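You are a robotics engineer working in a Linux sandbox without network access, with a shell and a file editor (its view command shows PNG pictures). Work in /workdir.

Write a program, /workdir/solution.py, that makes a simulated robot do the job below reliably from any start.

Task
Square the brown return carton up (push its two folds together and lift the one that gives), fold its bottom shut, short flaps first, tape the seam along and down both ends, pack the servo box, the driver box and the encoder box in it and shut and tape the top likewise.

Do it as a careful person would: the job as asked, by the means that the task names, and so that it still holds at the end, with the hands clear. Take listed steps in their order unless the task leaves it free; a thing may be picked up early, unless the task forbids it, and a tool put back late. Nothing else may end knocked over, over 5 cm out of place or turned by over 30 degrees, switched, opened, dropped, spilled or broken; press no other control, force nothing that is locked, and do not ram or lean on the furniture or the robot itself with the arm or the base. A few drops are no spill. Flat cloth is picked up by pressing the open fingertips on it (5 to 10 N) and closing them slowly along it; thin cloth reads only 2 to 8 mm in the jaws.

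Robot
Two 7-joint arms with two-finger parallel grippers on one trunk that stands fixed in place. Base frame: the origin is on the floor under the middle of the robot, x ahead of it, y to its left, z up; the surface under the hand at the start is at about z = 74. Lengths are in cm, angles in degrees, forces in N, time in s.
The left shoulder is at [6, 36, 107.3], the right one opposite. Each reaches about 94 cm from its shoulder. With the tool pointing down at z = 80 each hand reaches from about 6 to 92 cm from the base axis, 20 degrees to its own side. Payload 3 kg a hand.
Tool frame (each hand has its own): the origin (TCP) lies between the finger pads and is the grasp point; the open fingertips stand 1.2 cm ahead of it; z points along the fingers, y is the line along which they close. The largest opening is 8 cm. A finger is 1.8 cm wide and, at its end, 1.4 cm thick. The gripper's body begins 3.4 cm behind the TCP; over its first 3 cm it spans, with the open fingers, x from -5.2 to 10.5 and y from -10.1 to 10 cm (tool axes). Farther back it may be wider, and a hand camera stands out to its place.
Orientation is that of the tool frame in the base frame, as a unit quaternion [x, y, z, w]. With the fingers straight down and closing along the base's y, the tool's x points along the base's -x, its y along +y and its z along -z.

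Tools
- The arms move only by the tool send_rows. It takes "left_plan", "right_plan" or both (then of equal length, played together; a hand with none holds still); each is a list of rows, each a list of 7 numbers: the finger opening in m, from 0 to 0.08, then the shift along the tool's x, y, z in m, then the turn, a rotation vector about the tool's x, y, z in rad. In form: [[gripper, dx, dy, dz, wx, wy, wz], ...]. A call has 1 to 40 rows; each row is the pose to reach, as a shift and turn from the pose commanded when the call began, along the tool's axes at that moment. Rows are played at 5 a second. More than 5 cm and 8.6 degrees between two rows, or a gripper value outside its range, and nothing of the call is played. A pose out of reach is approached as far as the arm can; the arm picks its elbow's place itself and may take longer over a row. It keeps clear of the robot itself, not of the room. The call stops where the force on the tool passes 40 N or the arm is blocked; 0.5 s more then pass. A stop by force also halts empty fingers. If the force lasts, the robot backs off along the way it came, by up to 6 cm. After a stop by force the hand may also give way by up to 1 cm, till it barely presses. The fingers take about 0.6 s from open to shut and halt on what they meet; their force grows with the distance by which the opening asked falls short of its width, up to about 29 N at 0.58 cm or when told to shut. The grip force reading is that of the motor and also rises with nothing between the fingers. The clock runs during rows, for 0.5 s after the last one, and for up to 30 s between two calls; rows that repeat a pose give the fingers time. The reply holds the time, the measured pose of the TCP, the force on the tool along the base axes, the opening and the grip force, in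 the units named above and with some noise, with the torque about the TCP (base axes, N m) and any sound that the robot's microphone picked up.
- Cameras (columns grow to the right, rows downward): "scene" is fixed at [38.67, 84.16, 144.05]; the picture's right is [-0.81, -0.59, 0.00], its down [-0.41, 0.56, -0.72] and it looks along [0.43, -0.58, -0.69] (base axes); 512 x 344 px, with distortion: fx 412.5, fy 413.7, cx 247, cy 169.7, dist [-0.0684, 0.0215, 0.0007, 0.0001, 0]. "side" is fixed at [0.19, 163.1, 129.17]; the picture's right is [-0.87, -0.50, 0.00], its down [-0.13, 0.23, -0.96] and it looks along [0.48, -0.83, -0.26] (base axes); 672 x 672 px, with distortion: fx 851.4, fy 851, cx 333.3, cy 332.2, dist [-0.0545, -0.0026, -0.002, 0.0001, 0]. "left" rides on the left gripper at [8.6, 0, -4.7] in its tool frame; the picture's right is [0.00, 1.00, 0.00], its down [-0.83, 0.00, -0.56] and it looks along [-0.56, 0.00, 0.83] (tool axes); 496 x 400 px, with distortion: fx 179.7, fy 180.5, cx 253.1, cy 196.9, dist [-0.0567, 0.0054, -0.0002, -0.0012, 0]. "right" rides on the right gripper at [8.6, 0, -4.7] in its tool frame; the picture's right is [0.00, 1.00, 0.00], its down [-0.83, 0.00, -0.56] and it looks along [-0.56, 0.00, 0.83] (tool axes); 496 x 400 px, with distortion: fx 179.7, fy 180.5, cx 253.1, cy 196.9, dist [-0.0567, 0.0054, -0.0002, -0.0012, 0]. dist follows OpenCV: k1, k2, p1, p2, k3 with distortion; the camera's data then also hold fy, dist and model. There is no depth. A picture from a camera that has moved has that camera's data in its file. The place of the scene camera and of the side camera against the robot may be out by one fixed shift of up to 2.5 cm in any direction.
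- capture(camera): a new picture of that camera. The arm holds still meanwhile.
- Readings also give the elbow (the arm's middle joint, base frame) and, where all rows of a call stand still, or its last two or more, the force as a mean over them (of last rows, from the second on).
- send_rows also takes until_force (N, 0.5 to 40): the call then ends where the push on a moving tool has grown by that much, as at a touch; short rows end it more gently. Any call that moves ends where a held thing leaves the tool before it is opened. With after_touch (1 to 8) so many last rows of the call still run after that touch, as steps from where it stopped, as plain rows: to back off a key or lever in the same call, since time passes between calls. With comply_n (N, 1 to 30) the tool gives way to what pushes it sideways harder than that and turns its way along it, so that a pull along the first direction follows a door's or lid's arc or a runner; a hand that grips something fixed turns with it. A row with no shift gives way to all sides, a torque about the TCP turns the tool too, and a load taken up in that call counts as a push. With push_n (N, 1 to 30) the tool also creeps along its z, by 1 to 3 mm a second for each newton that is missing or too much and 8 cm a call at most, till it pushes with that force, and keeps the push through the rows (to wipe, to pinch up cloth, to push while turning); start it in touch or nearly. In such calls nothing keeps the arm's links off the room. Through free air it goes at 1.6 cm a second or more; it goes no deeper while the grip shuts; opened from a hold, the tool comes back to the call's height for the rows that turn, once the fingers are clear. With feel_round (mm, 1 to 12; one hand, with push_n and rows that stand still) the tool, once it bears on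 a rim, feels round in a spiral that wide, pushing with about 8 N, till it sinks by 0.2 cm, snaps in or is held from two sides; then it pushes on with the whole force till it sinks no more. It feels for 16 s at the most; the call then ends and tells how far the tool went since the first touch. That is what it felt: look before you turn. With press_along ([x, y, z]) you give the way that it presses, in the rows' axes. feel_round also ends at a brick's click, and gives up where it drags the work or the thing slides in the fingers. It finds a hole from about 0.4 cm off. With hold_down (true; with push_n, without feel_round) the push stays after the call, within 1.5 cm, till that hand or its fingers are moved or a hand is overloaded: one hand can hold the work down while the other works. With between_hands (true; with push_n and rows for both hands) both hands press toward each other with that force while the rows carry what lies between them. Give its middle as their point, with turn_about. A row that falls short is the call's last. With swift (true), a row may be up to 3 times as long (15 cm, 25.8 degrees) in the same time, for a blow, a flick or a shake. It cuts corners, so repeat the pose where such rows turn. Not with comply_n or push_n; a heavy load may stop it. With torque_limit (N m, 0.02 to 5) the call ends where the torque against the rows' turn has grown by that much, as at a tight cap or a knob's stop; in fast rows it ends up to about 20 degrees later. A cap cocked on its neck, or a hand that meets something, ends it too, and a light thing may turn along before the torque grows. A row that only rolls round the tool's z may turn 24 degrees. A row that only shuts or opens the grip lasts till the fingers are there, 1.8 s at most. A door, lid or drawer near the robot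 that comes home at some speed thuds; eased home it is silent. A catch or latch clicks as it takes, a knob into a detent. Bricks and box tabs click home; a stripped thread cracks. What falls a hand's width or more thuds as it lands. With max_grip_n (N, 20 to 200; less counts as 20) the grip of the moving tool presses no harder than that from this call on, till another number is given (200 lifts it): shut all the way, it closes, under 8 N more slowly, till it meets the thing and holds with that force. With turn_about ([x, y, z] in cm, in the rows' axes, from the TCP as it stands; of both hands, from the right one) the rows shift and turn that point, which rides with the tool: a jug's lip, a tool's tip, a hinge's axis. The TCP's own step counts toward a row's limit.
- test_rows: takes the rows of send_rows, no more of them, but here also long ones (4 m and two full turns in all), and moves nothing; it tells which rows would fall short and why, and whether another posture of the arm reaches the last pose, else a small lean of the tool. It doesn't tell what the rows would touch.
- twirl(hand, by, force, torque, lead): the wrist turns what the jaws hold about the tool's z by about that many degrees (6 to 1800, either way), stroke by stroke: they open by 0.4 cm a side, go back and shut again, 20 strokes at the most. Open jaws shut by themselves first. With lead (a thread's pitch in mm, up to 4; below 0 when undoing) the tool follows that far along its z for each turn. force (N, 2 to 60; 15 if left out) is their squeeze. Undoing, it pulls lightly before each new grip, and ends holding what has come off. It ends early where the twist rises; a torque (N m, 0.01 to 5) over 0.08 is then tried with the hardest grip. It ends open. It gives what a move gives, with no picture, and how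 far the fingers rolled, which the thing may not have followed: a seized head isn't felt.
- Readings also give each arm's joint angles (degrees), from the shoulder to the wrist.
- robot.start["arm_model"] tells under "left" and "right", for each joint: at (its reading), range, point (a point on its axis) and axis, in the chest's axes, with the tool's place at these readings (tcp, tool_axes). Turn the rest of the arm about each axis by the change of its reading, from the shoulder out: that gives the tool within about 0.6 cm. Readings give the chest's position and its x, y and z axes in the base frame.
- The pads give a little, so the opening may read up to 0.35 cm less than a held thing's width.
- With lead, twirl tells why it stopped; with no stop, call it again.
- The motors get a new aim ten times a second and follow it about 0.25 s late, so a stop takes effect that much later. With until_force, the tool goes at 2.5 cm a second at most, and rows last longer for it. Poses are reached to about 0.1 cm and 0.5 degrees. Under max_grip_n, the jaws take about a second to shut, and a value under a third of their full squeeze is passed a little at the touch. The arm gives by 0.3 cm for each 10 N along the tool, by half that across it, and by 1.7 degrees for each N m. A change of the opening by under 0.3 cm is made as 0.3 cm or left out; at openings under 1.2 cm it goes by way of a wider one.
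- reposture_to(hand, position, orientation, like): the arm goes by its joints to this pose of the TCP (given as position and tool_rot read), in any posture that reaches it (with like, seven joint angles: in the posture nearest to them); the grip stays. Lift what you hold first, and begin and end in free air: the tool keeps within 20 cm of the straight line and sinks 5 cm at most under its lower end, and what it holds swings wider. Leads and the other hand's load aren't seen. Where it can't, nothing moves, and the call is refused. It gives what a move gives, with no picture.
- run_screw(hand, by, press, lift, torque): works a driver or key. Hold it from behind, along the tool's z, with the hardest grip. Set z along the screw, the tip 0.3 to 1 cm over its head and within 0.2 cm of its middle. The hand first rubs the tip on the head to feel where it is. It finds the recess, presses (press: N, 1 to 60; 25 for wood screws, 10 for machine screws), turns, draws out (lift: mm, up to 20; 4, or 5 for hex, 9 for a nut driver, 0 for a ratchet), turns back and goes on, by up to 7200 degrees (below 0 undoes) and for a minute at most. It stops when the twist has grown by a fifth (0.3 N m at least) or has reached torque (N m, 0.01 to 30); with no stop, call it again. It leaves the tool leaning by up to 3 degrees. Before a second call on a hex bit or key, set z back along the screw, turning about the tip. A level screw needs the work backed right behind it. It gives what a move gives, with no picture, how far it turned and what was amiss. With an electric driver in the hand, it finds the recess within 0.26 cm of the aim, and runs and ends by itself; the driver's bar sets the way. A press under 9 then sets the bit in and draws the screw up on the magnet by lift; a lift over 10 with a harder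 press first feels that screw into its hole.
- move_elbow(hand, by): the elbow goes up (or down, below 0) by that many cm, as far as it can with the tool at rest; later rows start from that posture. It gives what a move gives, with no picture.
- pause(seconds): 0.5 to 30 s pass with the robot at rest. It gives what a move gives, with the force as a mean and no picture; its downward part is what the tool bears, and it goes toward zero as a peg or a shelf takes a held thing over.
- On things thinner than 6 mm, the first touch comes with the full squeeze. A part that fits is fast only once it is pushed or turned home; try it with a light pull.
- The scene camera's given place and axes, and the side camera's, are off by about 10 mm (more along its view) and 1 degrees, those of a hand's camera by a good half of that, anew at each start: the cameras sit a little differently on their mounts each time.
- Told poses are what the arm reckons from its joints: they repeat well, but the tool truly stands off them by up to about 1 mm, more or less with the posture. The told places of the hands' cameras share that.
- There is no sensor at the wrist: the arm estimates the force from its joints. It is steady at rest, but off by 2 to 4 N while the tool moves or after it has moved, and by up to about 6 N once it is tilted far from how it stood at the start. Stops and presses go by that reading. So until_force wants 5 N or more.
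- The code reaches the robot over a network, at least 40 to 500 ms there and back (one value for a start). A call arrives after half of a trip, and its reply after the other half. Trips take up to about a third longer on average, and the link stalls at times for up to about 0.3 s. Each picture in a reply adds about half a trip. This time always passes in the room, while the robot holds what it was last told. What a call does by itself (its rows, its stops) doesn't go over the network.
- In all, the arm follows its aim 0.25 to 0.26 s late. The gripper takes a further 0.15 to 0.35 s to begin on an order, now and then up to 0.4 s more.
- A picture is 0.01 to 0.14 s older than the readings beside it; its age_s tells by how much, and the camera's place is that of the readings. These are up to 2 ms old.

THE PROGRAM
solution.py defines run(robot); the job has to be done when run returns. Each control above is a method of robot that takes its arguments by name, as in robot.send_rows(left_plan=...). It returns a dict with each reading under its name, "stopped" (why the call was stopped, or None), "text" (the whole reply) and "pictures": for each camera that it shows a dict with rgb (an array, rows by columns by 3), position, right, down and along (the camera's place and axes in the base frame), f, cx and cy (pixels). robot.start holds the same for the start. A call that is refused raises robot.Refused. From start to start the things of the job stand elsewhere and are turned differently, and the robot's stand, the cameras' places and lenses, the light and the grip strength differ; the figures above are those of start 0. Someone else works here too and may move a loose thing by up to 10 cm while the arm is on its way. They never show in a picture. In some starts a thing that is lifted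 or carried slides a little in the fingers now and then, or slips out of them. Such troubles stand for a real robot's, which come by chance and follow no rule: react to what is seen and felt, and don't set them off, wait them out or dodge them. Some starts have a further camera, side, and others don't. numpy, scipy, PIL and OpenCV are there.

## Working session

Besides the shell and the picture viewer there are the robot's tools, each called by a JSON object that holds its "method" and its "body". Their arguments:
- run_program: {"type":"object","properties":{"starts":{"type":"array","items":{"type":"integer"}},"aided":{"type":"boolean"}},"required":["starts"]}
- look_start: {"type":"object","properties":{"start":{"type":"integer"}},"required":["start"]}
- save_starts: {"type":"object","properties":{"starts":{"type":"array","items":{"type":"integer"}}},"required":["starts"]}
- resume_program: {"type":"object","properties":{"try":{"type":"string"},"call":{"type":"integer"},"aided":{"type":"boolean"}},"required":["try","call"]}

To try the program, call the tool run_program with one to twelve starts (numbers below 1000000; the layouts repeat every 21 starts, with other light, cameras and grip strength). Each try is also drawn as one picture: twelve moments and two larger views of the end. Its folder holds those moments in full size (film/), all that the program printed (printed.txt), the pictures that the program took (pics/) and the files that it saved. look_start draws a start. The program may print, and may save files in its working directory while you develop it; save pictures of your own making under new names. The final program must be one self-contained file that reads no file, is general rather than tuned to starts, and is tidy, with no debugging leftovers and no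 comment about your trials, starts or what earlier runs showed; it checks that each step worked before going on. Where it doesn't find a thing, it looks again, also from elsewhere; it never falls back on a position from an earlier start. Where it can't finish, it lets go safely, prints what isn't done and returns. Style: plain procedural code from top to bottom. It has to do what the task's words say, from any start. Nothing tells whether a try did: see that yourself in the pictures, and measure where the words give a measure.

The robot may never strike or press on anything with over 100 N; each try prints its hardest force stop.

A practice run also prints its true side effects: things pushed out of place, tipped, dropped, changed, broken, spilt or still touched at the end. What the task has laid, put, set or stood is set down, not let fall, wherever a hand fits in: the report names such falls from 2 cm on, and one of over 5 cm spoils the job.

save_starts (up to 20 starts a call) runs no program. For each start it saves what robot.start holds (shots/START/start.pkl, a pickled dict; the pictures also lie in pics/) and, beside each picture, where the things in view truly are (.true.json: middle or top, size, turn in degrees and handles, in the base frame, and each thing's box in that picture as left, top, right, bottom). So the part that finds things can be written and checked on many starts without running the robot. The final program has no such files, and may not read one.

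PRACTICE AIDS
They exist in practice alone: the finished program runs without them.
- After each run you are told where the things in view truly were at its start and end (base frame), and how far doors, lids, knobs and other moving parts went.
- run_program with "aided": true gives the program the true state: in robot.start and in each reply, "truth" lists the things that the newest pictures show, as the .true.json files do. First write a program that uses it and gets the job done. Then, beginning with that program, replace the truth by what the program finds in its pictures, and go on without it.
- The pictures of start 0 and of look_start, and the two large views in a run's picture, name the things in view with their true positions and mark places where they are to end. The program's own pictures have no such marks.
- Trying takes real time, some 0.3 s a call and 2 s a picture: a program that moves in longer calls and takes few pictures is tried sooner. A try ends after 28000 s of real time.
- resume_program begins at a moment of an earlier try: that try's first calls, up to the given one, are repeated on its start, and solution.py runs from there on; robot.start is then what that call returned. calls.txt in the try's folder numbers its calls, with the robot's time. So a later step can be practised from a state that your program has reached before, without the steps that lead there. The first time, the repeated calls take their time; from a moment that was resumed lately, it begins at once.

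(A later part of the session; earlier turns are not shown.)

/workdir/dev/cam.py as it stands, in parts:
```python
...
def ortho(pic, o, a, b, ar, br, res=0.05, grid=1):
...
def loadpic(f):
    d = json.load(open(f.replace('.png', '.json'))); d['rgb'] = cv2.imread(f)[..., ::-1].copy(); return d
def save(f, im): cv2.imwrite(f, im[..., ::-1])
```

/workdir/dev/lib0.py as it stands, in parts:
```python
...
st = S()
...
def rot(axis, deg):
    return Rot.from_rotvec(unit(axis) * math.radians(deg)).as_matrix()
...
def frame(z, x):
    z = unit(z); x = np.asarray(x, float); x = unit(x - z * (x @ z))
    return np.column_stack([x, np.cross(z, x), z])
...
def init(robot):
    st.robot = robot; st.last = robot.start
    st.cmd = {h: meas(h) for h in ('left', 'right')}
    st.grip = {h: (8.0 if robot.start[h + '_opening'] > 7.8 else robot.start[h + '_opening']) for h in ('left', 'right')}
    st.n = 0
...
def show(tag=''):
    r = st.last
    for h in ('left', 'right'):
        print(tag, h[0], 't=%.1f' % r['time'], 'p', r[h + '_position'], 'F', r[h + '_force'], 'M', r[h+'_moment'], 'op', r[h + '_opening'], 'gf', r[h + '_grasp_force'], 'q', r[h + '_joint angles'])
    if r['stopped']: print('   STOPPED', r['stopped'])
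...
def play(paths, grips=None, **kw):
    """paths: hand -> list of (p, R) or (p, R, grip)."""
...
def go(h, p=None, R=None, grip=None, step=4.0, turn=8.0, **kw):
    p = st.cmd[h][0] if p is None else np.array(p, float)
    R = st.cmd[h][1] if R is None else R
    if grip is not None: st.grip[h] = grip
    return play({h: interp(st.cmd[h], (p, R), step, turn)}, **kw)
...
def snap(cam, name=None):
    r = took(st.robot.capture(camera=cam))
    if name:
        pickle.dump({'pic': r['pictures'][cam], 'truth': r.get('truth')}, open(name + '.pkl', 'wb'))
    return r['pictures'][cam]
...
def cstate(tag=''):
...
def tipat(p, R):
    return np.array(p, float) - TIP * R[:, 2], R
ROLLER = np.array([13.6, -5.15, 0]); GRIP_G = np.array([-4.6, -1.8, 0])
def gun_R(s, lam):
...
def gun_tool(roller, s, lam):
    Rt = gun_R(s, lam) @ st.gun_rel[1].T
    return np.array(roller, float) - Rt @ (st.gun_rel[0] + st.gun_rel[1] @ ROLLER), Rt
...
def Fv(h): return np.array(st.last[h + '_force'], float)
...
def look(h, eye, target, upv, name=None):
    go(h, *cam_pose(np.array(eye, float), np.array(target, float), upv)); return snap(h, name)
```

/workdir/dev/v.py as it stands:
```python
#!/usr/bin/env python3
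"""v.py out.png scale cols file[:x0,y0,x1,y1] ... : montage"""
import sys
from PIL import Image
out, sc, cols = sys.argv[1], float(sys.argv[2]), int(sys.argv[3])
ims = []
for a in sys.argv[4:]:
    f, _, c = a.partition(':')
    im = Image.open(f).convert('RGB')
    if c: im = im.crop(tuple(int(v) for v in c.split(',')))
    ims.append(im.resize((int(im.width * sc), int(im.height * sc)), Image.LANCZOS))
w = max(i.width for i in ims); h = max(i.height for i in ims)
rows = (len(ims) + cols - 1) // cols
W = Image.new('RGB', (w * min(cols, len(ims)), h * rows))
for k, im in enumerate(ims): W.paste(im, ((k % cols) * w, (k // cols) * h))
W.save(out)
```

```bash
cd /workdir; P=runs/031_start6/pics; Q=runs/030_start6/pics; ls $Q/*.png; python3 dev/v.py view/a.png 1.4 2 $(ls $P/*left.png | tail -2) $(ls $Q/*side.png | tail -3 | head -2 | sed 's/$/:176,50,672,450/')
```

```text
runs/030_start6/pics/228_left.png
runs/030_start6/pics/231_side.png
runs/030_start6/pics/247_side.png
runs/030_start6/pics/260_side.png
runs/030_start6/pics/267_side.png
runs/030_start6/pics/275_side.png
runs/030_start6/pics/276_scene.png
```

View /workdir/view/a.png

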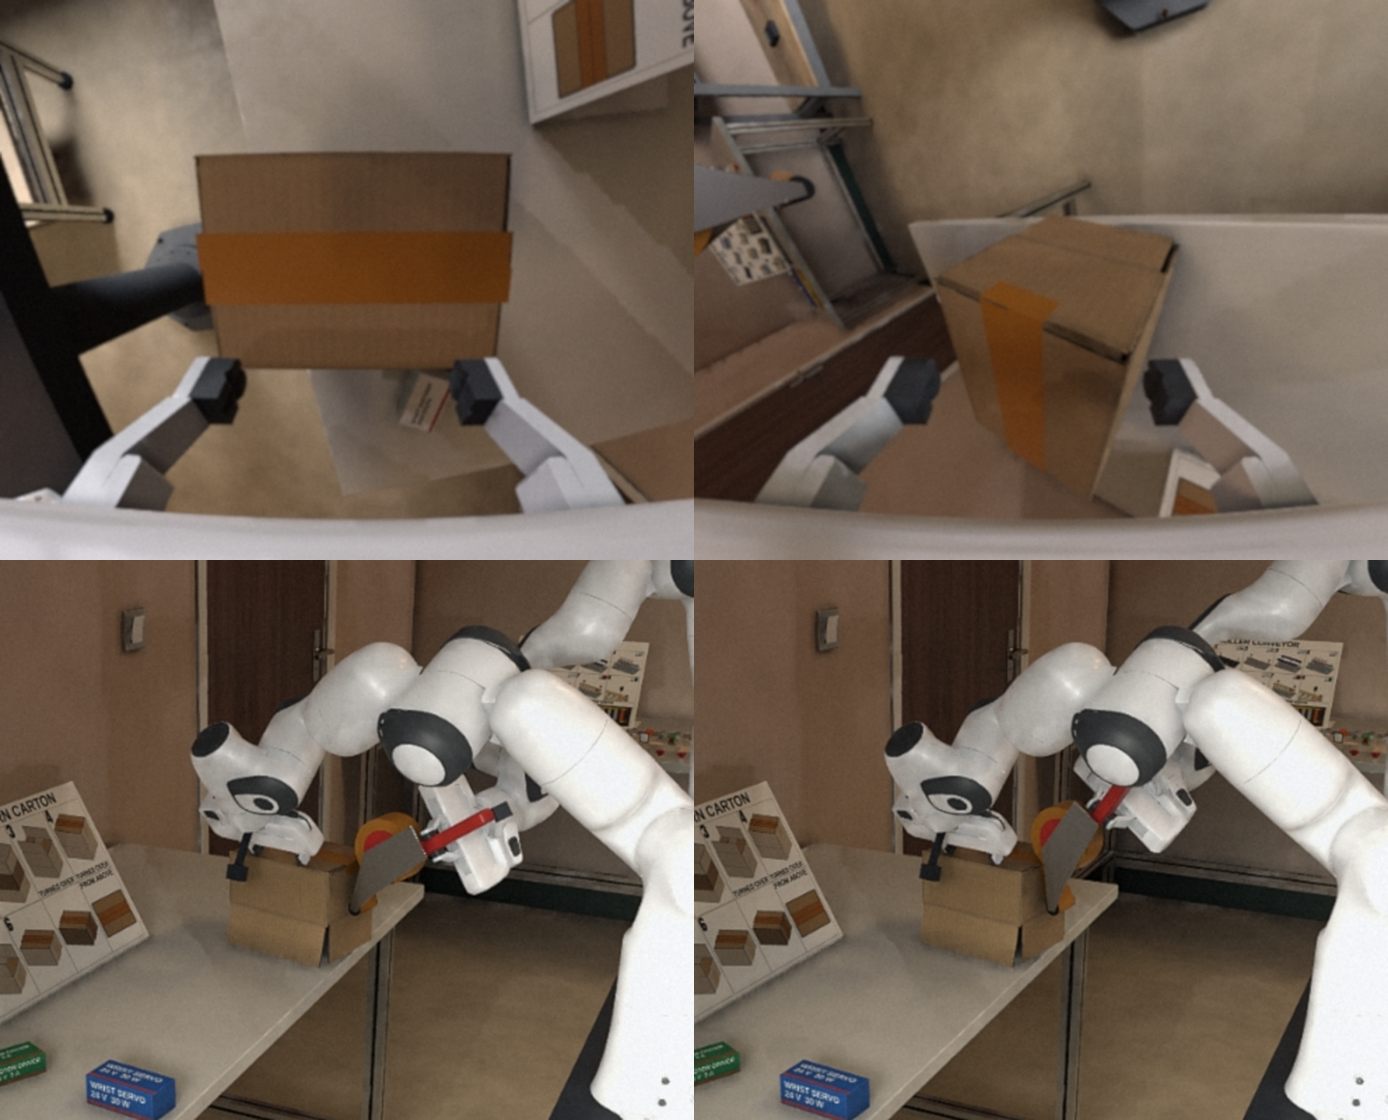

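```bash
cd /workdir; cat > /tmp/o.py <<'E'
exec(open('/workdir/dev/lib0.py').read())
import sys,glob; sys.path.insert(0,'/workdir/dev')
from cam import *
f=sorted(glob.glob('runs/031_start6/pics/*left.png'))[-2:]
C=np.array([69.2,3.1,90.6]); s=rot(Z,168)@X; w=np.cross(Z,s)
a=ortho(loadpic(f[1]),C+10.37*s,w,Z,(-9,9),(-14,2),0.025)
b=ortho(loadpic(f[0]),C,w,s,(-9,9),(-12,12),0.0375)
save('view/a.png',np.hstack([a,b]))
E
python3 /tmp/o.py; ls view | head -40; python3 dev/v.py view/b.png 4 1 runs/031_start6/pics/$(ls runs/031_start6/pics | grep scene.png | tail -1):60,0,280,200
```

```text
a.png
b.png
scenes0.png
scenes1.png
```

View /workdir/view/a.png

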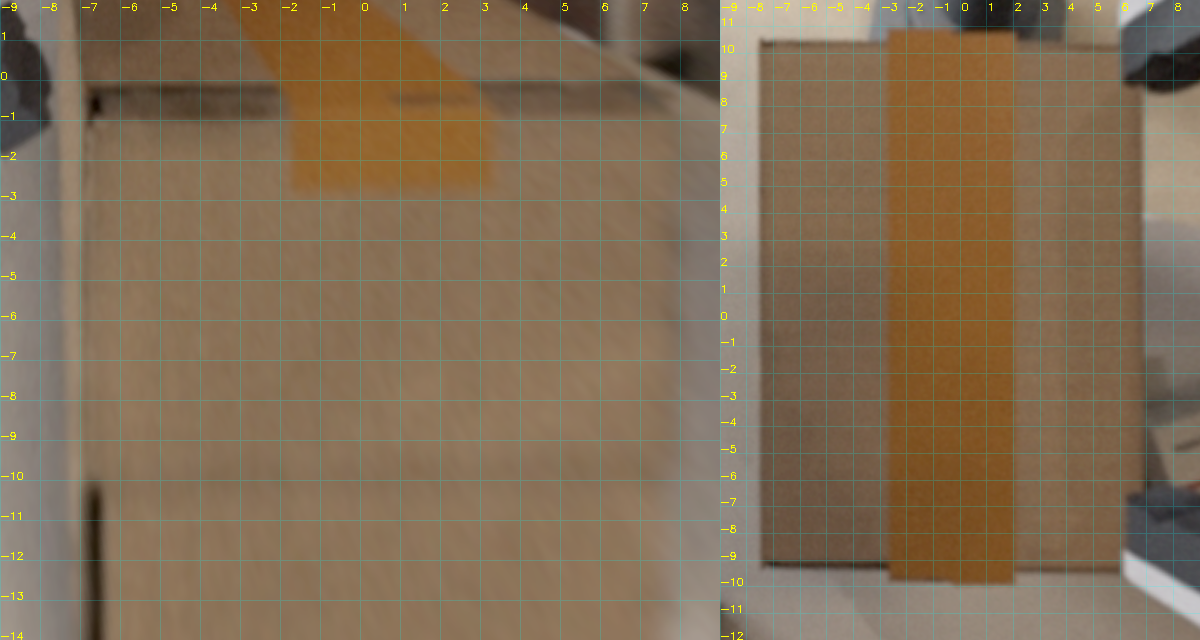

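View /workdir/view/b.png

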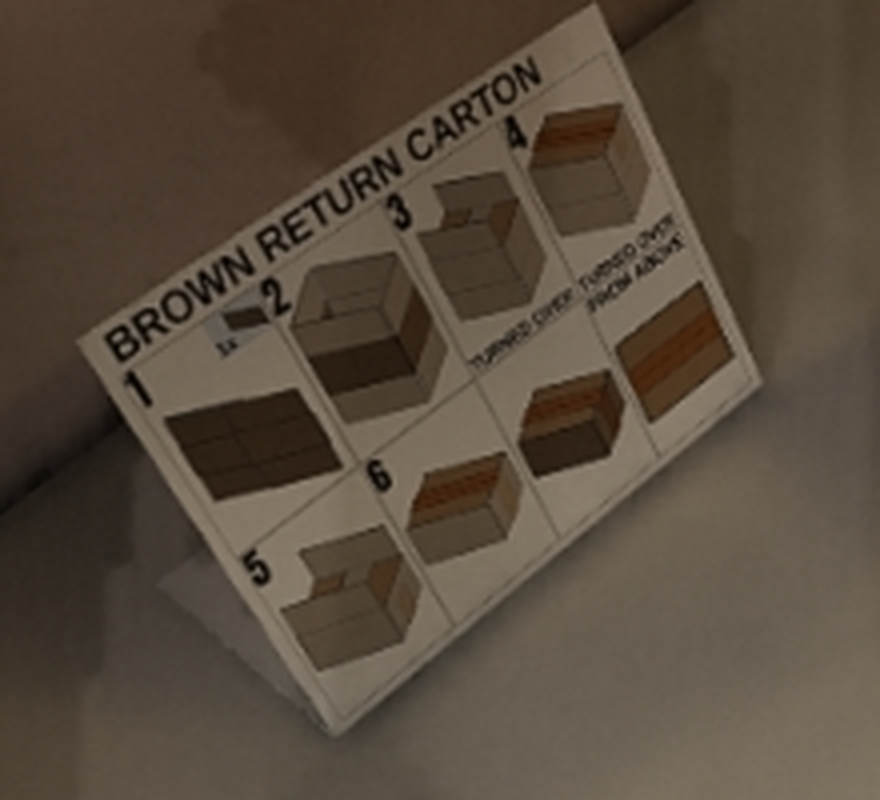

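```bash
cd /workdir; cat > dev/e22.py <<'E'
def run(robot):
    init(robot); st.grip['right'] = 0; st.grip['left'] = 8; H = 'right'
    C = np.array([69.2, 3.1, 90.6]); s = rot(Z, 168) @ X; w = np.cross(Z, s)
    R = frame(-Z, -w)
    go('left', C + 12 * Z, R); show(); go('left', *tipat(C + 0.5 * Z, R), step=2); go('left', *tipat(C - 0.3 * Z, R), step=0.3); cstate('press')
    C2 = np.array([70, 26, 90.3])
    play({'left': [tipat(C - 0.3 * Z + (C2 - C + 0.3 * Z) * u, rot(Z, 102 * u) @ R) for u in np.linspace(0, 1, 25)]}); cstate('turned'); show()
    go('left', st.cmd['left'][0] + 12 * Z); snap('side'); snap('scene')
    look('left', C2 + [0, 24, 6], C2 + [0, 10, -3], -Y)
E
cat dev/lib0.py dev/e22.py > solution.py; tail -1 runs/031_start6/calls.txt
```

```text
230 541.0 s capture
```

{"method": "resume_program", "body": {"try": "031_start6", "call": 228, "aided": true}}

```text
start 6: the program ran to its end; ended at 560 s after 9 calls; force stops 0; side effects: pk gun is still touched; picture: runs/032_start6/film.png
truly, at the start (base frame, cm): brown return carton middle [73.8, 34.0, 74.2], turned -99.0 degrees; servo box middle [65.6, 67.5, 76.1], turned 174.0 degrees; brown return carton inside top [69.9, 34.6, 81.3], turned -99.0 degrees; driver box middle [84.7, 67.3, 75.5], turned -116.0 degrees; encoder box middle [74.3, -18.6, 75.7], turned 60.0 degrees; brown return carton right bottom flap middle [63.5, 18.5, 74.4], turned to -0.0 degrees (shut 90.0, open 0.0); brown return carton back bottom flap middle [63.5, 21.5, 75.1], turned to 0.0 degrees (shut 90.0, open 0.0); brown return carton back wall middle [71.6, 20.2, 75.1], turned to 178.0 degrees (shut 90.0, open 0.0); brown return carton back top flap middle [79.6, 18.9, 75.1], turned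 to 0.0 degrees (shut 90.0, open 0.0); brown return carton front bottom flap middle [65.8, 35.3, 74.2], turned to 0.0 degrees (shut 90.0, open 0.0); red tape gun middle [82.2, -1.8, 76.9], turned 3.0 degrees; brown return carton left bottom flap middle [66.6, 38.2, 74.8], turned to 0.0 degrees (shut 90.0, open 0.0)
truly, at the end (base frame, cm): servo box middle [65.6, 67.5, 76.1], turned 174.0 degrees; brown return carton inside top [74.1, 23.6, 89.6], turned 32.0 degrees; driver box middle [84.7, 67.3, 75.5], turned -116.0 degrees; encoder box middle [74.3, -18.6, 75.7], turned 60.0 degrees; red tape gun middle [45.1, -21.1, 105.3], turned -16.0 degrees; brown return carton back wall middle [70.1, 29.6, 85.6], turned to 89.1 degrees (shut 90.0, open 0.0); brown return carton back bottom flap middle [72.0, 26.6, 90.2], turned to 90.0 degrees (shut 90.0, open 0.0); brown return carton right bottom flap middle [79.6, 27.0, 89.8], turned to 89.7 degrees (shut 90.0, open 0.0); brown return carton right wall middle [82.6, 29.0, 85.6], turned to 90.9 degrees (shut 90.0, open 0.0); brown return carton back top flap middle [70.1, 29.5, 77.5], turned to 1.7 degrees (shut 90.0, open 0.0); brown return carton left bottom flap middle [68.4, 20.1, 89.8], turned to 89.7 degrees (shut 90.0, open 0.0); brown return carton front bottom flap middle [76.0, 20.6, 90.2], turned to 89.7 degrees (shut 90.0, open 0.0); brown return carton right top flap middle [82.6, 29.0, 77.9], turned to -0.0 degrees (shut 90.0, open 0.0); brown return carton left wall middle [65.4, 18.2, 85.6], turned to 90.9 degrees (shut 90.0, open 0.0); brown return carton left top flap middle [65.4, 18.2, 77.9], turned to -0.0 degrees (shut 90.0, open 0.0); carton leaflet middle [104.0, 34.4, 87.3], turned -93.0 degrees
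truly, parts that move: brown return carton right bottom flap turns from 90 (shut) to 0 (open) degrees: -0 at the start, -0 to 89.7 on the way, 89.7 at the end; brown return carton back bottom flap turns from 90 (shut) to 0 (open) degrees: 0 at the start, 0 to 90.1 on the way, 90 at the end; brown return carton back wall turns from 90 (shut) to 0 (open) degrees: 178 at the start, 89.1 to 178 on the way, 89.1 at the end; brown return carton back top flap turns from 90 (shut) to 0 (open) degrees: 0 at the start, -11.7 to 1.9 on the way, 1.7 at the end; brown return carton front bottom flap turns from 90 (shut) to 0 (open) degrees: 0 at the start, 0 to 89.7 on the way, 89.7 at the end; brown return carton left bottom flap turns from 90 (shut) to 0 (open) degrees: 0 at the start, 0 to 89.7 on the way, 89.7 at the end; brown return carton left wall turns from 90 (shut) to 0 (open) degrees: 90.9 at the start, 90.9 to 90.9 on the way, 90.9 at the end; brown return carton left top flap turns from 90 (shut) to 0 (open) degrees: -0 at the start, -0 to -0 on the way, -0 at the end
 l t=543.3 p [69.3, 3.06, 102.62] F [1.0, -0.9, -0.1] M [0.0, 0.02, 0.11] op 8.0 gf 0.0 q [2.8, 36.7, 34.1, 78.6, -21.2, 71.1, -63.7]
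 r t=543.3 p [41.27, -20.13, 107.83] F [-2.4, -2.9, 0.0] M [0.16, 0.3, -0.42] op 2.22 gf 28.4 q [0.5, -34.8, 0.2, 167.9, 96.3, 66.7, 9.7]
press fbf=90 bbf=90 lbf=90 lw=91 | FL [0.9, -0.6, 3.2] FR [-2.0, -3.7, 0.0]
turned bbf=90 btf=2 fbf=90 lbf=90 lw=91 | FL [0.6, -0.7, 0.6] FR [-2.6, -3.0, -1.5]
 l t=553.1 p [70.02, 26.0, 91.61] F [0.6, -0.7, 0.6] M [-0.04, -0.13, 0.0] op 7.98 gf 0.0 q [-3.2, 27.8, 13.3, 104.6, -8.2, 48.3, 14.0]
 r t=553.1 p [41.24, -20.12, 107.84] F [-2.6, -3.0, -1.5] M [0.11, 0.31, -0.54] op 2.22 gf 28.4 q [0.5, -34.8, 0.2, 167.9, 96.3, 66.8, 9.7]
```

```bash
cd /workdir; sed -i 's/C - 0.3 \* Z/C - 0.65 * Z/g; s/C2 - C + 0.3 \* Z/C2 - C + 0.65 * Z/; s/70, 26, 90.3/70, 26, 89.95/' dev/e22.py; cat dev/lib0.py dev/e22.py > solution.py
```

```text
(no output)
```

{"method": "resume_program", "body": {"try": "031_start6", "call": 228, "aided": true}}

```text
start 6: the program ran to its end; ended at 560 s after 9 calls; force stops 0; side effects: pk gun is still touched; picture: runs/033_start6/film.png
truly, at the start (base frame, cm): brown return carton middle [73.8, 34.0, 74.2], turned -99.0 degrees; servo box middle [65.6, 67.5, 76.1], turned 174.0 degrees; brown return carton inside top [69.9, 34.6, 81.3], turned -99.0 degrees; driver box middle [84.7, 67.3, 75.5], turned -116.0 degrees; encoder box middle [74.3, -18.6, 75.7], turned 60.0 degrees; brown return carton right bottom flap middle [63.5, 18.5, 74.4], turned to -0.0 degrees (shut 90.0, open 0.0); brown return carton back bottom flap middle [63.5, 21.5, 75.1], turned to 0.0 degrees (shut 90.0, open 0.0); brown return carton back wall middle [71.6, 20.2, 75.1], turned to 178.0 degrees (shut 90.0, open 0.0); brown return carton back top flap middle [79.6, 18.9, 75.1], turned to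 0.0 degrees (shut 90.0, open 0.0); brown return carton front bottom flap middle [65.8, 35.3, 74.2], turned to 0.0 degrees (shut 90.0, open 0.0); red tape gun middle [82.2, -1.8, 76.9], turned 3.0 degrees; brown return carton left bottom flap middle [66.6, 38.2, 74.8], turned to 0.0 degrees (shut 90.0, open 0.0)
truly, at the end (base frame, cm): brown return carton middle [78.5, 22.7, 85.6], turned 67.0 degrees; servo box middle [65.6, 67.5, 76.1], turned 174.0 degrees; brown return carton inside top [71.9, 25.5, 89.6], turned 67.0 degrees; driver box middle [84.7, 67.3, 75.5], turned -116.0 degrees; encoder box middle [74.3, -18.6, 75.7], turned 60.0 degrees; red tape gun middle [45.1, -21.1, 105.3], turned -16.0 degrees; brown return carton right bottom flap middle [74.5, 31.4, 89.8], turned to 89.7 degrees (shut 90.0, open 0.0); brown return carton right wall middle [75.8, 34.8, 85.6], turned to 90.9 degrees (shut 90.0, open 0.0); brown return carton back bottom flap middle [68.5, 26.7, 90.2], turned to 90.0 degrees (shut 90.0, open 0.0); brown return carton back wall middle [65.2, 28.0, 85.6], turned to 89.1 degrees (shut 90.0, open 0.0); brown return carton front bottom flap middle [75.2, 24.1, 90.2], turned to 89.8 degrees (shut 90.0, open 0.0); brown return carton right top flap middle [75.8, 34.8, 77.9], turned to -0.0 degrees (shut 90.0, open 0.0); brown return carton back top flap middle [65.3, 28.0, 77.5], turned to 1.5 degrees (shut 90.0, open 0.0); brown return carton left top flap middle [67.9, 16.0, 77.9], turned to -0.0 degrees (shut 90.0, open 0.0); carton leaflet middle [104.0, 34.4, 87.3], turned -93.0 degrees
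truly, parts that move: brown return carton right bottom flap turns from 90 (shut) to 0 (open) degrees: -0 at the start, -0 to 89.7 on the way, 89.7 at the end; brown return carton back bottom flap turns from 90 (shut) to 0 (open) degrees: 0 at the start, 0 to 90.1 on the way, 90 at the end; brown return carton back wall turns from 90 (shut) to 0 (open) degrees: 178 at the start, 89.1 to 178 on the way, 89.1 at the end; brown return carton back top flap turns from 90 (shut) to 0 (open) degrees: 0 at the start, -0.4 to 2.8 on the way, 1.5 at the end; brown return carton front bottom flap turns from 90 (shut) to 0 (open) degrees: 0 at the start, 0 to 89.8 on the way, 89.8 at the end; brown return carton left bottom flap turns from 90 (shut) to 0 (open) degrees: 0 at the start, 0 to 89.7 on the way, 89.7 at the end; brown return carton left wall turns from 90 (shut) to 0 (open) degrees: 90.9 at the start, 90.9 to 90.9 on the way, 90.9 at the end; brown return carton left top flap turns from 90 (shut) to 0 (open) degrees: -0 at the start, -0 to -0 on the way, -0 at the end
 l t=543.3 p [69.3, 3.06, 102.62] F [1.0, -0.9, -0.1] M [0.0, 0.02, 0.11] op 8.0 gf 0.0 q [2.8, 36.7, 34.1, 78.6, -21.2, 71.1, -63.7]
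 r t=543.3 p [41.27, -20.13, 107.83] F [-2.4, -2.9, 0.0] M [0.16, 0.3, -0.42] op 2.22 gf 28.4 q [0.5, -34.8, 0.2, 167.9, 96.3, 66.7, 9.7]
press C[67.7, -3.9, 85.6] y-12 t90 bbf=90 fbf=90 lbf=90 lw=91 rbf=90 rw=91 | FL [-1.8, 1.0, 10.1] FR [-2.0, -3.7, 0.0]
turned C[78.6, 22.7, 85.6] y67 t90 bbf=90 btf=3 fbf=90 lbf=90 lw=91 rbf=90 rw=91 | FL [0.9, -2.2, 5.4] FR [-1.6, -3.4, -0.8]
 l t=553.1 p [70.09, 25.85, 91.59] F [0.9, -2.2, 5.4] M [-0.18, -0.23, -0.04] op 8.0 gf 0.0 q [-3.1, 28.0, 13.3, 104.3, -8.1, 48.5, 13.8]
 r t=553.1 p [41.24, -20.13, 107.84] F [-1.6, -3.4, -0.8] M [0.16, 0.43, -0.26] op 2.22 gf 28.4 q [0.5, -34.8, 0.2, 167.9, 96.3, 66.7, 9.7]
```

```bash
cd /workdir; P=runs/033_start6/pics; python3 dev/v.py view/a.png 1.4 2 $(ls $P/*left.png | tail -1) $(ls $P/*side.png | tail -1):176,100,672,500
```

```text
(no output)
```

View /workdir/view/a.png

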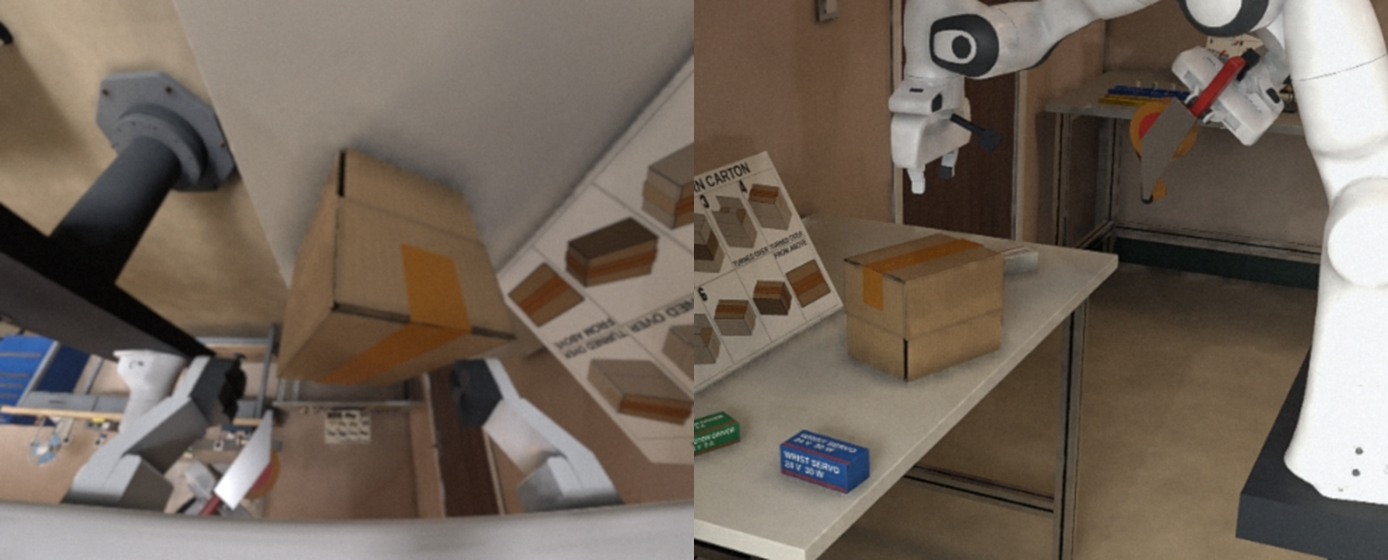

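```bash
cd /workdir; sed -i 's/ROLLER = np.array(\[13.6, -5.15, 0\])/ROLLER = np.array([14.1, -5.15, 0])/' dev/lib0.py
sed -n 178,200p runs/030_start6/calls.txt | tr '\n' ';'
cat > dev/e23.py <<'E'
def run(robot):
    init(robot); st.grip['right'] = 0; st.grip['left'] = 8; H = 'right'
    c = np.array([-4.1, 1.7, 1.12]); st.gun_rel = (c, rot(Y, 14.6) @ np.column_stack([-X, Y, -Z]))
    C = np.array([69.3, 3.0, 90.6]); s = rot(Z, 168) @ X; w = np.cross(Z, s)
    F0 = np.array([-1, -1.4, -1]); st.at = np.array([10.4, 0.6, 10.])
    def df(tag):
        F = Fv(H) - F0; M = np.array(st.last['right_moment']); print('%s Fs %.1f Fw %.1f Fz %.1f Mw %.2f op %.2f' % (tag, F @ s, F @ w, F[2], M @ w, st.last['right_opening']), st.last['right_joint angles']); return F
    def mv(x, z, lam, step=0.6):
        b = np.array([x, z, lam]); n = int(max(np.hypot(*(b - st.at)[:2]) / step, abs(lam - st.at[2]) / 5)) + 1
        play({H: [gun_tool(C + q[0] * s + q[1] * Z, s, q[2]) for q in np.linspace(st.at, b, n + 1)[1:]]}); st.at = b
        return df('x %.1f z %.1f l %d' % (x, z, lam))
    mv(11.5, 1.6, 10); mv(12.2, 1, 58); mv(12.2, -1.3, 58); F0 = Fv(H)
    for x in np.arange(11.8, 10, -0.25):
        if mv(x, -1.3, 58) @ s > 5: break
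    mv(x - 0.2, -1.3, 58)
    for l in (62, 66, 70, 75, 80): mv(x, -1.3, l)
    mv(x, -3.3, 80); mv(x, -3.3, 90); mv(x, -5.5, 90); mv(x, -7.5, 90); snap('side')
    for k in range(1, 10): mv(x + k, -7.5, 90)
E
cat dev/lib0.py dev/e23.py > solution.py
```

```text
178 461.3 s send_rows;179 463.9 s send_rows;180 464.3 s capture;181 466.8 s send_rows;182 468.0 s send_rows;183 469.1 s send_rows;184 470.2 s send_rows;185 471.3 s send_rows;186 472.5 s send_rows;187 473.6 s send_rows;188 475.3 s send_rows;189 477.0 s send_rows;190 478.8 s send_rows;191 480.7 s send_rows;192 482.6 s send_rows;193 484.5 s send_rows;194 485.9 s send_rows;195 486.3 s capture;196 488.4 s send_rows;197 494.4 s send_rows;198 495.9 s send_rows;199 497.0 s send_rows;200 498.1 s send_rows;
```

{"method": "resume_program", "body": {"try": "030_start6", "call": 194, "aided": true}}

```text
start 6: the program ran to its end; ended at 524 s after 28 calls; force stops 0; side effects: pk carton back bottom is still touched; pk gun is still touched; picture: runs/034_start6/film.png
truly, at the start (base frame, cm): brown return carton middle [73.8, 34.0, 74.2], turned -99.0 degrees; servo box middle [65.6, 67.5, 76.1], turned 174.0 degrees; brown return carton inside top [69.9, 34.6, 81.3], turned -99.0 degrees; driver box middle [84.7, 67.3, 75.5], turned -116.0 degrees; encoder box middle [74.3, -18.6, 75.7], turned 60.0 degrees; brown return carton right bottom flap middle [63.5, 18.5, 74.4], turned to -0.0 degrees (shut 90.0, open 0.0); brown return carton back bottom flap middle [63.5, 21.5, 75.1], turned to 0.0 degrees (shut 90.0, open 0.0); brown return carton back wall middle [71.6, 20.2, 75.1], turned to 178.0 degrees (shut 90.0, open 0.0); brown return carton back top flap middle [79.6, 18.9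, 75.1], turned to 0.0 degrees (shut 90.0, open 0.0); brown return carton front bottom flap middle [65.8, 35.3, 74.2], turned to 0.0 degrees (shut 90.0, open 0.0); red tape gun middle [82.2, -1.8, 76.9], turned 3.0 degrees; brown return carton left bottom flap middle [66.6, 38.2, 74.8], turned to 0.0 degrees (shut 90.0, open 0.0)
truly, at the end (base frame, cm): servo box middle [65.6, 67.5, 76.1], turned 174.0 degrees; driver box middle [84.7, 67.3, 75.5], turned -116.0 degrees; brown return carton back bottom flap middle [69.8, 6.7, 90.1], turned to 90.1 degrees (shut 90.0, open 0.0); brown return carton back wall middle [70.5, 10.2, 85.5], turned to 89.1 degrees (shut 90.0, open 0.0); red tape gun middle [35.9, 9.6, 87.9], turned -15.0 degrees; brown return carton left bottom flap middle [62.7, 4.6, 89.8], turned to 89.7 degrees (shut 90.0, open 0.0); brown return carton front bottom flap middle [68.6, -0.4, 90.2], turned to 89.7 degrees (shut 90.0, open 0.0); brown return carton left wall middle [59.2, 5.2, 85.6], turned to 90.9 degrees (shut 90.0, open 0.0); brown return carton back top flap middle [70.7, 10.9, 77.5], turned to -11.6 degrees (shut 90.0, open 0.0); brown return carton left top flap middle [59.2, 5.1, 77.9], turned to -0.0 degrees (shut 90.0, open 0.0); carton leaflet middle [104.0, 34.4, 87.3], turned -93.0 degrees
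truly, parts that move: brown return carton right bottom flap turns from 90 (shut) to 0 (open) degrees: -0 at the start, -0 to -0 on the way, -0 at the end; brown return carton back bottom flap turns from 90 (shut) to 0 (open) degrees: 0 at the start, 0 to 90.1 on the way, 90.1 at the end; brown return carton back wall turns from 90 (shut) to 0 (open) degrees: 178 at the start, 89.1 to 178 on the way, 89.1 at the end; brown return carton back top flap turns from 90 (shut) to 0 (open) degrees: 0 at the start, -13.5 to 0 on the way, -11.6 at the end; brown return carton front bottom flap turns from 90 (shut) to 0 (open) degrees: 0 at the start, 0 to 89.9 on the way, 89.7 at the end; brown return carton left bottom flap turns from 90 (shut) to 0 (open) degrees: 0 at the start, 0 to 89.8 on the way, 89.7 at the end; brown return carton left wall turns from 90 (shut) to 0 (open) degrees: 90.9 at the start, 90.9 to 90.9 on the way, 90.9 at the end; brown return carton left top flap turns from 90 (shut) to 0 (open) degrees: -0 at the start, -0 to -0 on the way, -0 at the end
51.2, 46.9, -42.0]
x 11.6 z -1.3 l 58 Fs 1.0 Fw -1.0 Fz 0.1 Mw -0.68 op 2.21 [15.0, 2.8, 29.6, 140.0, 150.8, 46.9, -41.6]
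x 11.3 z -1.3 l 58 Fs 3.3 Fw -1.5 Fz 0.7 Mw -0.86 op 2.21 [14.9, 3.0, 29.6, 139.7, 150.4, 46.7, -40.9]
   >> heard: rip
x 11.1 z -1.3 l 58 Fs 4.4 Fw -1.4 Fz 0.0 Mw -0.98 op 2.21 [14.8, 3.1, 29.5, 139.5, 150.0, 46.6, -40.4]
x 10.8 z -1.3 l 58 Fs 5.3 Fw -0.9 Fz 0.4 Mw -1.03 op 2.22 [14.7, 3.4, 29.3, 139.2, 149.4, 46.6, -40.0]
   >> heard: rip
x 10.6 z -1.3 l 58 Fs 5.4 Fw -1.1 Fz 0.0 Mw -1.13 op 2.26 [14.5, 3.6, 29.2, 139.1, 149.1, 46.7, -39.8]
x 10.8 z -1.3 l 62 Fs -0.8 Fw -2.1 Fz -1.1 Mw -0.79 op 2.29 [15.1, 4.3, 29.3, 140.6, 152.4, 49.2, -47.5]
x 10.8 z -1.3 l 66 Fs 1.1 Fw -1.5 Fz -0.9 Mw -0.72 op 2.30 [15.7, 5.5, 29.4, 141.8, 154.9, 51.5, -54.3]
x 10.8 z -1.3 l 70 Fs 0.3 Fw -0.6 Fz -1.2 Mw -0.80 op 2.32 [16.2, 6.7, 29.3, 143.0, 156.8, 54.2, -60.7]
x 10.8 z -1.3 l 75 Fs 1.8 Fw -1.1 Fz -0.4 Mw -0.80 op 2.32 [17.0, 8.8, 29.2, 144.1, 159.0, 57.4, -68.5]
x 10.8 z -1.3 l 80 Fs 1.1 Fw -1.8 Fz 0.5 Mw -0.97 op 2.34 [17.7, 11.5, 28.6, 145.0, 159.8, 61.5, -76.0]
   >> heard: rip
x 10.8 z -3.3 l 80 Fs 5.4 Fw -1.0 Fz 0.6 Mw -0.86 op 2.34 [17.8, 15.1, 27.9, 144.5, 159.5, 63.7, -78.1]
x 10.8 z -3.3 l 90 Fs 6.6 Fw -0.1 Fz -1.4 Mw -0.84 op 2.34 [19.7, 21.5, 25.8, 144.8, 159.4, 71.2, -91.7]
x 10.8 z -5.5 l 90 Fs 5.8 Fw -1.2 Fz -1.6 Mw -0.69 op 2.34 [20.1, 25.8, 24.7, 143.6, 158.3, 73.7, -94.2]
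x 10.8 z -7.5 l 90 Fs 5.2 Fw -1.2 Fz -0.6 Mw -0.73 op 2.34 [21.7, 29.3, 22.6, 142.4, 157.7, 75.7, -95.0]
x 11.8 z -7.5 l 90 Fs -2.4 Fw -1.1 Fz -1.4 Mw -0.47 op 2.34 [22.1, 29.1, 23.0, 143.2, 158.8, 76.5, -96.1]
x 12.8 z -7.5 l 90 Fs -3.1 Fw -1.5 Fz -1.1 Mw -0.50 op 2.34 [22.5, 28.9, 23.7, 144.1, 159.8, 77.0, -96.7]
x 13.8 z -7.5 l 90 Fs -2.5 Fw -1.6 Fz -1.1 Mw -0.58 op 2.34 [23.0, 28.6, 24.5, 145.1, 161.2, 77.6, -97.4]
x 14.8 z -7.5 l 90 Fs -3.4 Fw -2.5 Fz -0.2 Mw -0.57 op 2.34 [23.4, 28.4, 25.2, 145.9, 162.3, 78.2, -98.0]
x 15.8 z -7.5 l 90 Fs -2.3 Fw -1.5 Fz -1.7 Mw -0.55 op 2.34 [23.8, 28.3, 25.9, 146.7, 163.4, 78.8, -98.6]
x 16.8 z -7.5 l 90 Fs -3.6 Fw -1.3 Fz -1.9 Mw -0.51 op 2.34 [19.7, 29.3, 30.5, 147.3, 163.5, 78.7, -101.2]
x 17.8 z -7.5 l 90 Fs -1.7 Fw -1.3 Fz -1.2 Mw -0.52 op 2.34 [15.6, 31.0, 34.9, 147.8, 163.5, 78.6, -104.0]
x 18.8 z -7.5 l 90 Fs -2.0 Fw -0.7 Fz -2.5 Mw -0.51 op 2.34 [11.9, 32.6, 39.0, 148.3, 163.5, 78.5, -106.8]
   >> heard: snap
x 19.8 z -7.5 l 90 Fs -1.5 Fw -0.1 Fz -2.8 Mw -0.55 op 2.34 [9.1, 34.4, 42.2, 148.9, 163.5, 78.7, -109.4]
```

```bash
cd /workdir; head -5 runs/034_start6/printed.txt | cut -c1-150; cat > dev/e21.py <<'E'
def run(robot):
    init(robot); st.grip['right'] = 0; st.grip['left'] = 8; H = 'right'
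    C = np.array([69.0, 3.0, 90.6]); s = rot(Z, 168) @ X; w = np.cross(Z, s)
    go(H, st.cmd[H][0] + [5, -30, 12])
    go('left', st.cmd['left'][0] + 12 * Z); cstate()
    look('left', C + 17 * Z - 3 * w, C, w)
    look('left', C + 9 * Z + 20 * s - 8 * w, C + 10 * s - 4 * Z, -s)
E
cat dev/lib0.py dev/e21.py > solution.py; tail -1 runs/034_start6/calls.txt
```

```text
x 11.5 z 1.6 l 10 Fs 0.2 Fw 3.3 Fz 0.3 Mw -0.35 op 2.21 [8.8, 8.3, 23.9, 119.2, 106.0, 42.2, 41.5]
x 12.2 z 1.0 l 58 Fs 0.0 Fw 0.3 Fz -1.4 Mw -0.60 op 2.21 [15.4, -1.1, 30.2, 140.3, 150.5, 44.5, -38.3]
x 12.2 z -1.3 l 58 Fs 1.6 Fw 2.6 Fz -0.1 Mw -0.59 op 2.21 [15.3, 2.3, 30.0, 140.6, 151.8, 46.9, -42.2]
x 11.8 z -1.3 l 58 Fs 0.8 Fw -0.8 Fz -1.0 Mw -0.51 op 2.21 [15.1, 2.6, 29.8, 140.2, 151.2, 46.9, -42.0]
x 11.6 z -1.3 l 58 Fs 1.0 Fw -1.0 Fz 0.1 Mw -0.68 op 2.21 [15.0, 2.8, 29.6, 140.0, 150.8, 46.9, -41.6]
222 524.1 s send_rows
```

{"method": "resume_program", "body": {"try": "034_start6", "call": 222, "aided": true}}

```text
start 6: the program ran to its end; ended at 538 s after 6 calls; force stops 0; side effects: pk gun is still touched; picture: runs/035_start6/film.png
truly, at the start (base frame, cm): brown return carton middle [73.8, 34.0, 74.2], turned -99.0 degrees; servo box middle [65.6, 67.5, 76.1], turned 174.0 degrees; brown return carton inside top [69.9, 34.6, 81.3], turned -99.0 degrees; driver box middle [84.7, 67.3, 75.5], turned -116.0 degrees; encoder box middle [74.3, -18.6, 75.7], turned 60.0 degrees; brown return carton right bottom flap middle [63.5, 18.5, 74.4], turned to -0.0 degrees (shut 90.0, open 0.0); brown return carton back bottom flap middle [63.5, 21.5, 75.1], turned to 0.0 degrees (shut 90.0, open 0.0); brown return carton back wall middle [71.6, 20.2, 75.1],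 turned to 178.0 degrees (shut 90.0, open 0.0); brown return carton back top flap middle [79.6, 18.9, 75.1], turned to 0.0 degrees (shut 90.0, open 0.0); brown return carton front bottom flap middle [65.8, 35.3, 74.2], turned to 0.0 degrees (shut 90.0, open 0.0); red tape gun middle [82.2, -1.8, 76.9], turned 3.0 degrees; brown return carton left bottom flap middle [66.6, 38.2, 74.8], turned to 0.0 degrees (shut 90.0, open 0.0)
truly, at the end (base frame, cm): brown return carton middle [67.7, -3.9, 85.6], turned -12.0 degrees; servo box middle [65.6, 67.5, 76.1], turned 174.0 degrees; brown return carton inside top [69.2, 3.1, 89.6], turned -12.0 degrees; driver box middle [84.7, 67.3, 75.5], turned -116.0 degrees; encoder box middle [74.3, -18.6, 75.7], turned 60.0 degrees; red tape gun middle [40.9, -20.4, 99.9], turned -15.0 degrees; brown return carton left bottom flap middle [62.6, 4.6, 89.8], turned to 89.7 degrees (shut 90.0, open 0.0); brown return carton left wall middle [59.1, 5.2, 85.6], turned to 90.9 degrees (shut 90.0, open 0.0); brown return carton back bottom flap middle [69.7, 6.7, 90.2], turned to 90.1 degrees (shut 90.0, open 0.0); brown return carton back wall middle [70.4, 10.2, 85.6], turned to 89.1 degrees (shut 90.0, open 0.0); brown return carton front bottom flap middle [68.4, -0.4, 90.2], turned to 89.7 degrees (shut 90.0, open 0.0); brown return carton left top flap middle [59.1, 5.2, 77.9], turned to -0.0 degrees (shut 90.0, open 0.0); brown return carton back top flap middle [70.4, 10.2, 77.5], turned to -0.3 degrees (shut 90.0, open 0.0); brown return carton front top flap middle [67.7, -3.9, 77.5], turned to 0.7 degrees (shut 90.0, open 0.0)
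truly, parts that move: brown return carton right bottom flap turns from 90 (shut) to 0 (open) degrees: -0 at the start, -0 to 89.7 on the way, 89.7 at the end; brown return carton back bottom flap turns from 90 (shut) to 0 (open) degrees: 0 at the start, 0 to 90.1 on the way, 90.1 at the end; brown return carton back wall turns from 90 (shut) to 0 (open) degrees: 178 at the start, 89.1 to 178 on the way, 89.1 at the end; brown return carton back top flap turns from 90 (shut) to 0 (open) degrees: 0 at the start, -13.5 to 0 on the way, -0.3 at the end; brown return carton front bottom flap turns from 90 (shut) to 0 (open) degrees: 0 at the start, 0 to 89.8 on the way, 89.7 at the end; brown return carton left bottom flap turns from 90 (shut) to 0 (open) degrees: 0 at the start, 0 to 89.8 on the way, 89.7 at the end; brown return carton left wall turns from 90 (shut) to 0 (open) degrees: 90.9 at the start, 90.9 to 90.9 on the way, 90.9 at the end; brown return carton left top flap turns from 90 (shut) to 0 (open) degrees: -0 at the start, -0 to -0 on the way, -0 at the end
 bbf=90 fbf=90 lbf=90 lw=91 | FL [1.1, -1.7, -1.0] FR [-2.2, -4.2, -1.9]
```

```bash
cd /workdir; sed -i 's/031_start6/035_start6/' /tmp/o.py; python3 /tmp/o.py
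```

```text
(no output)
```

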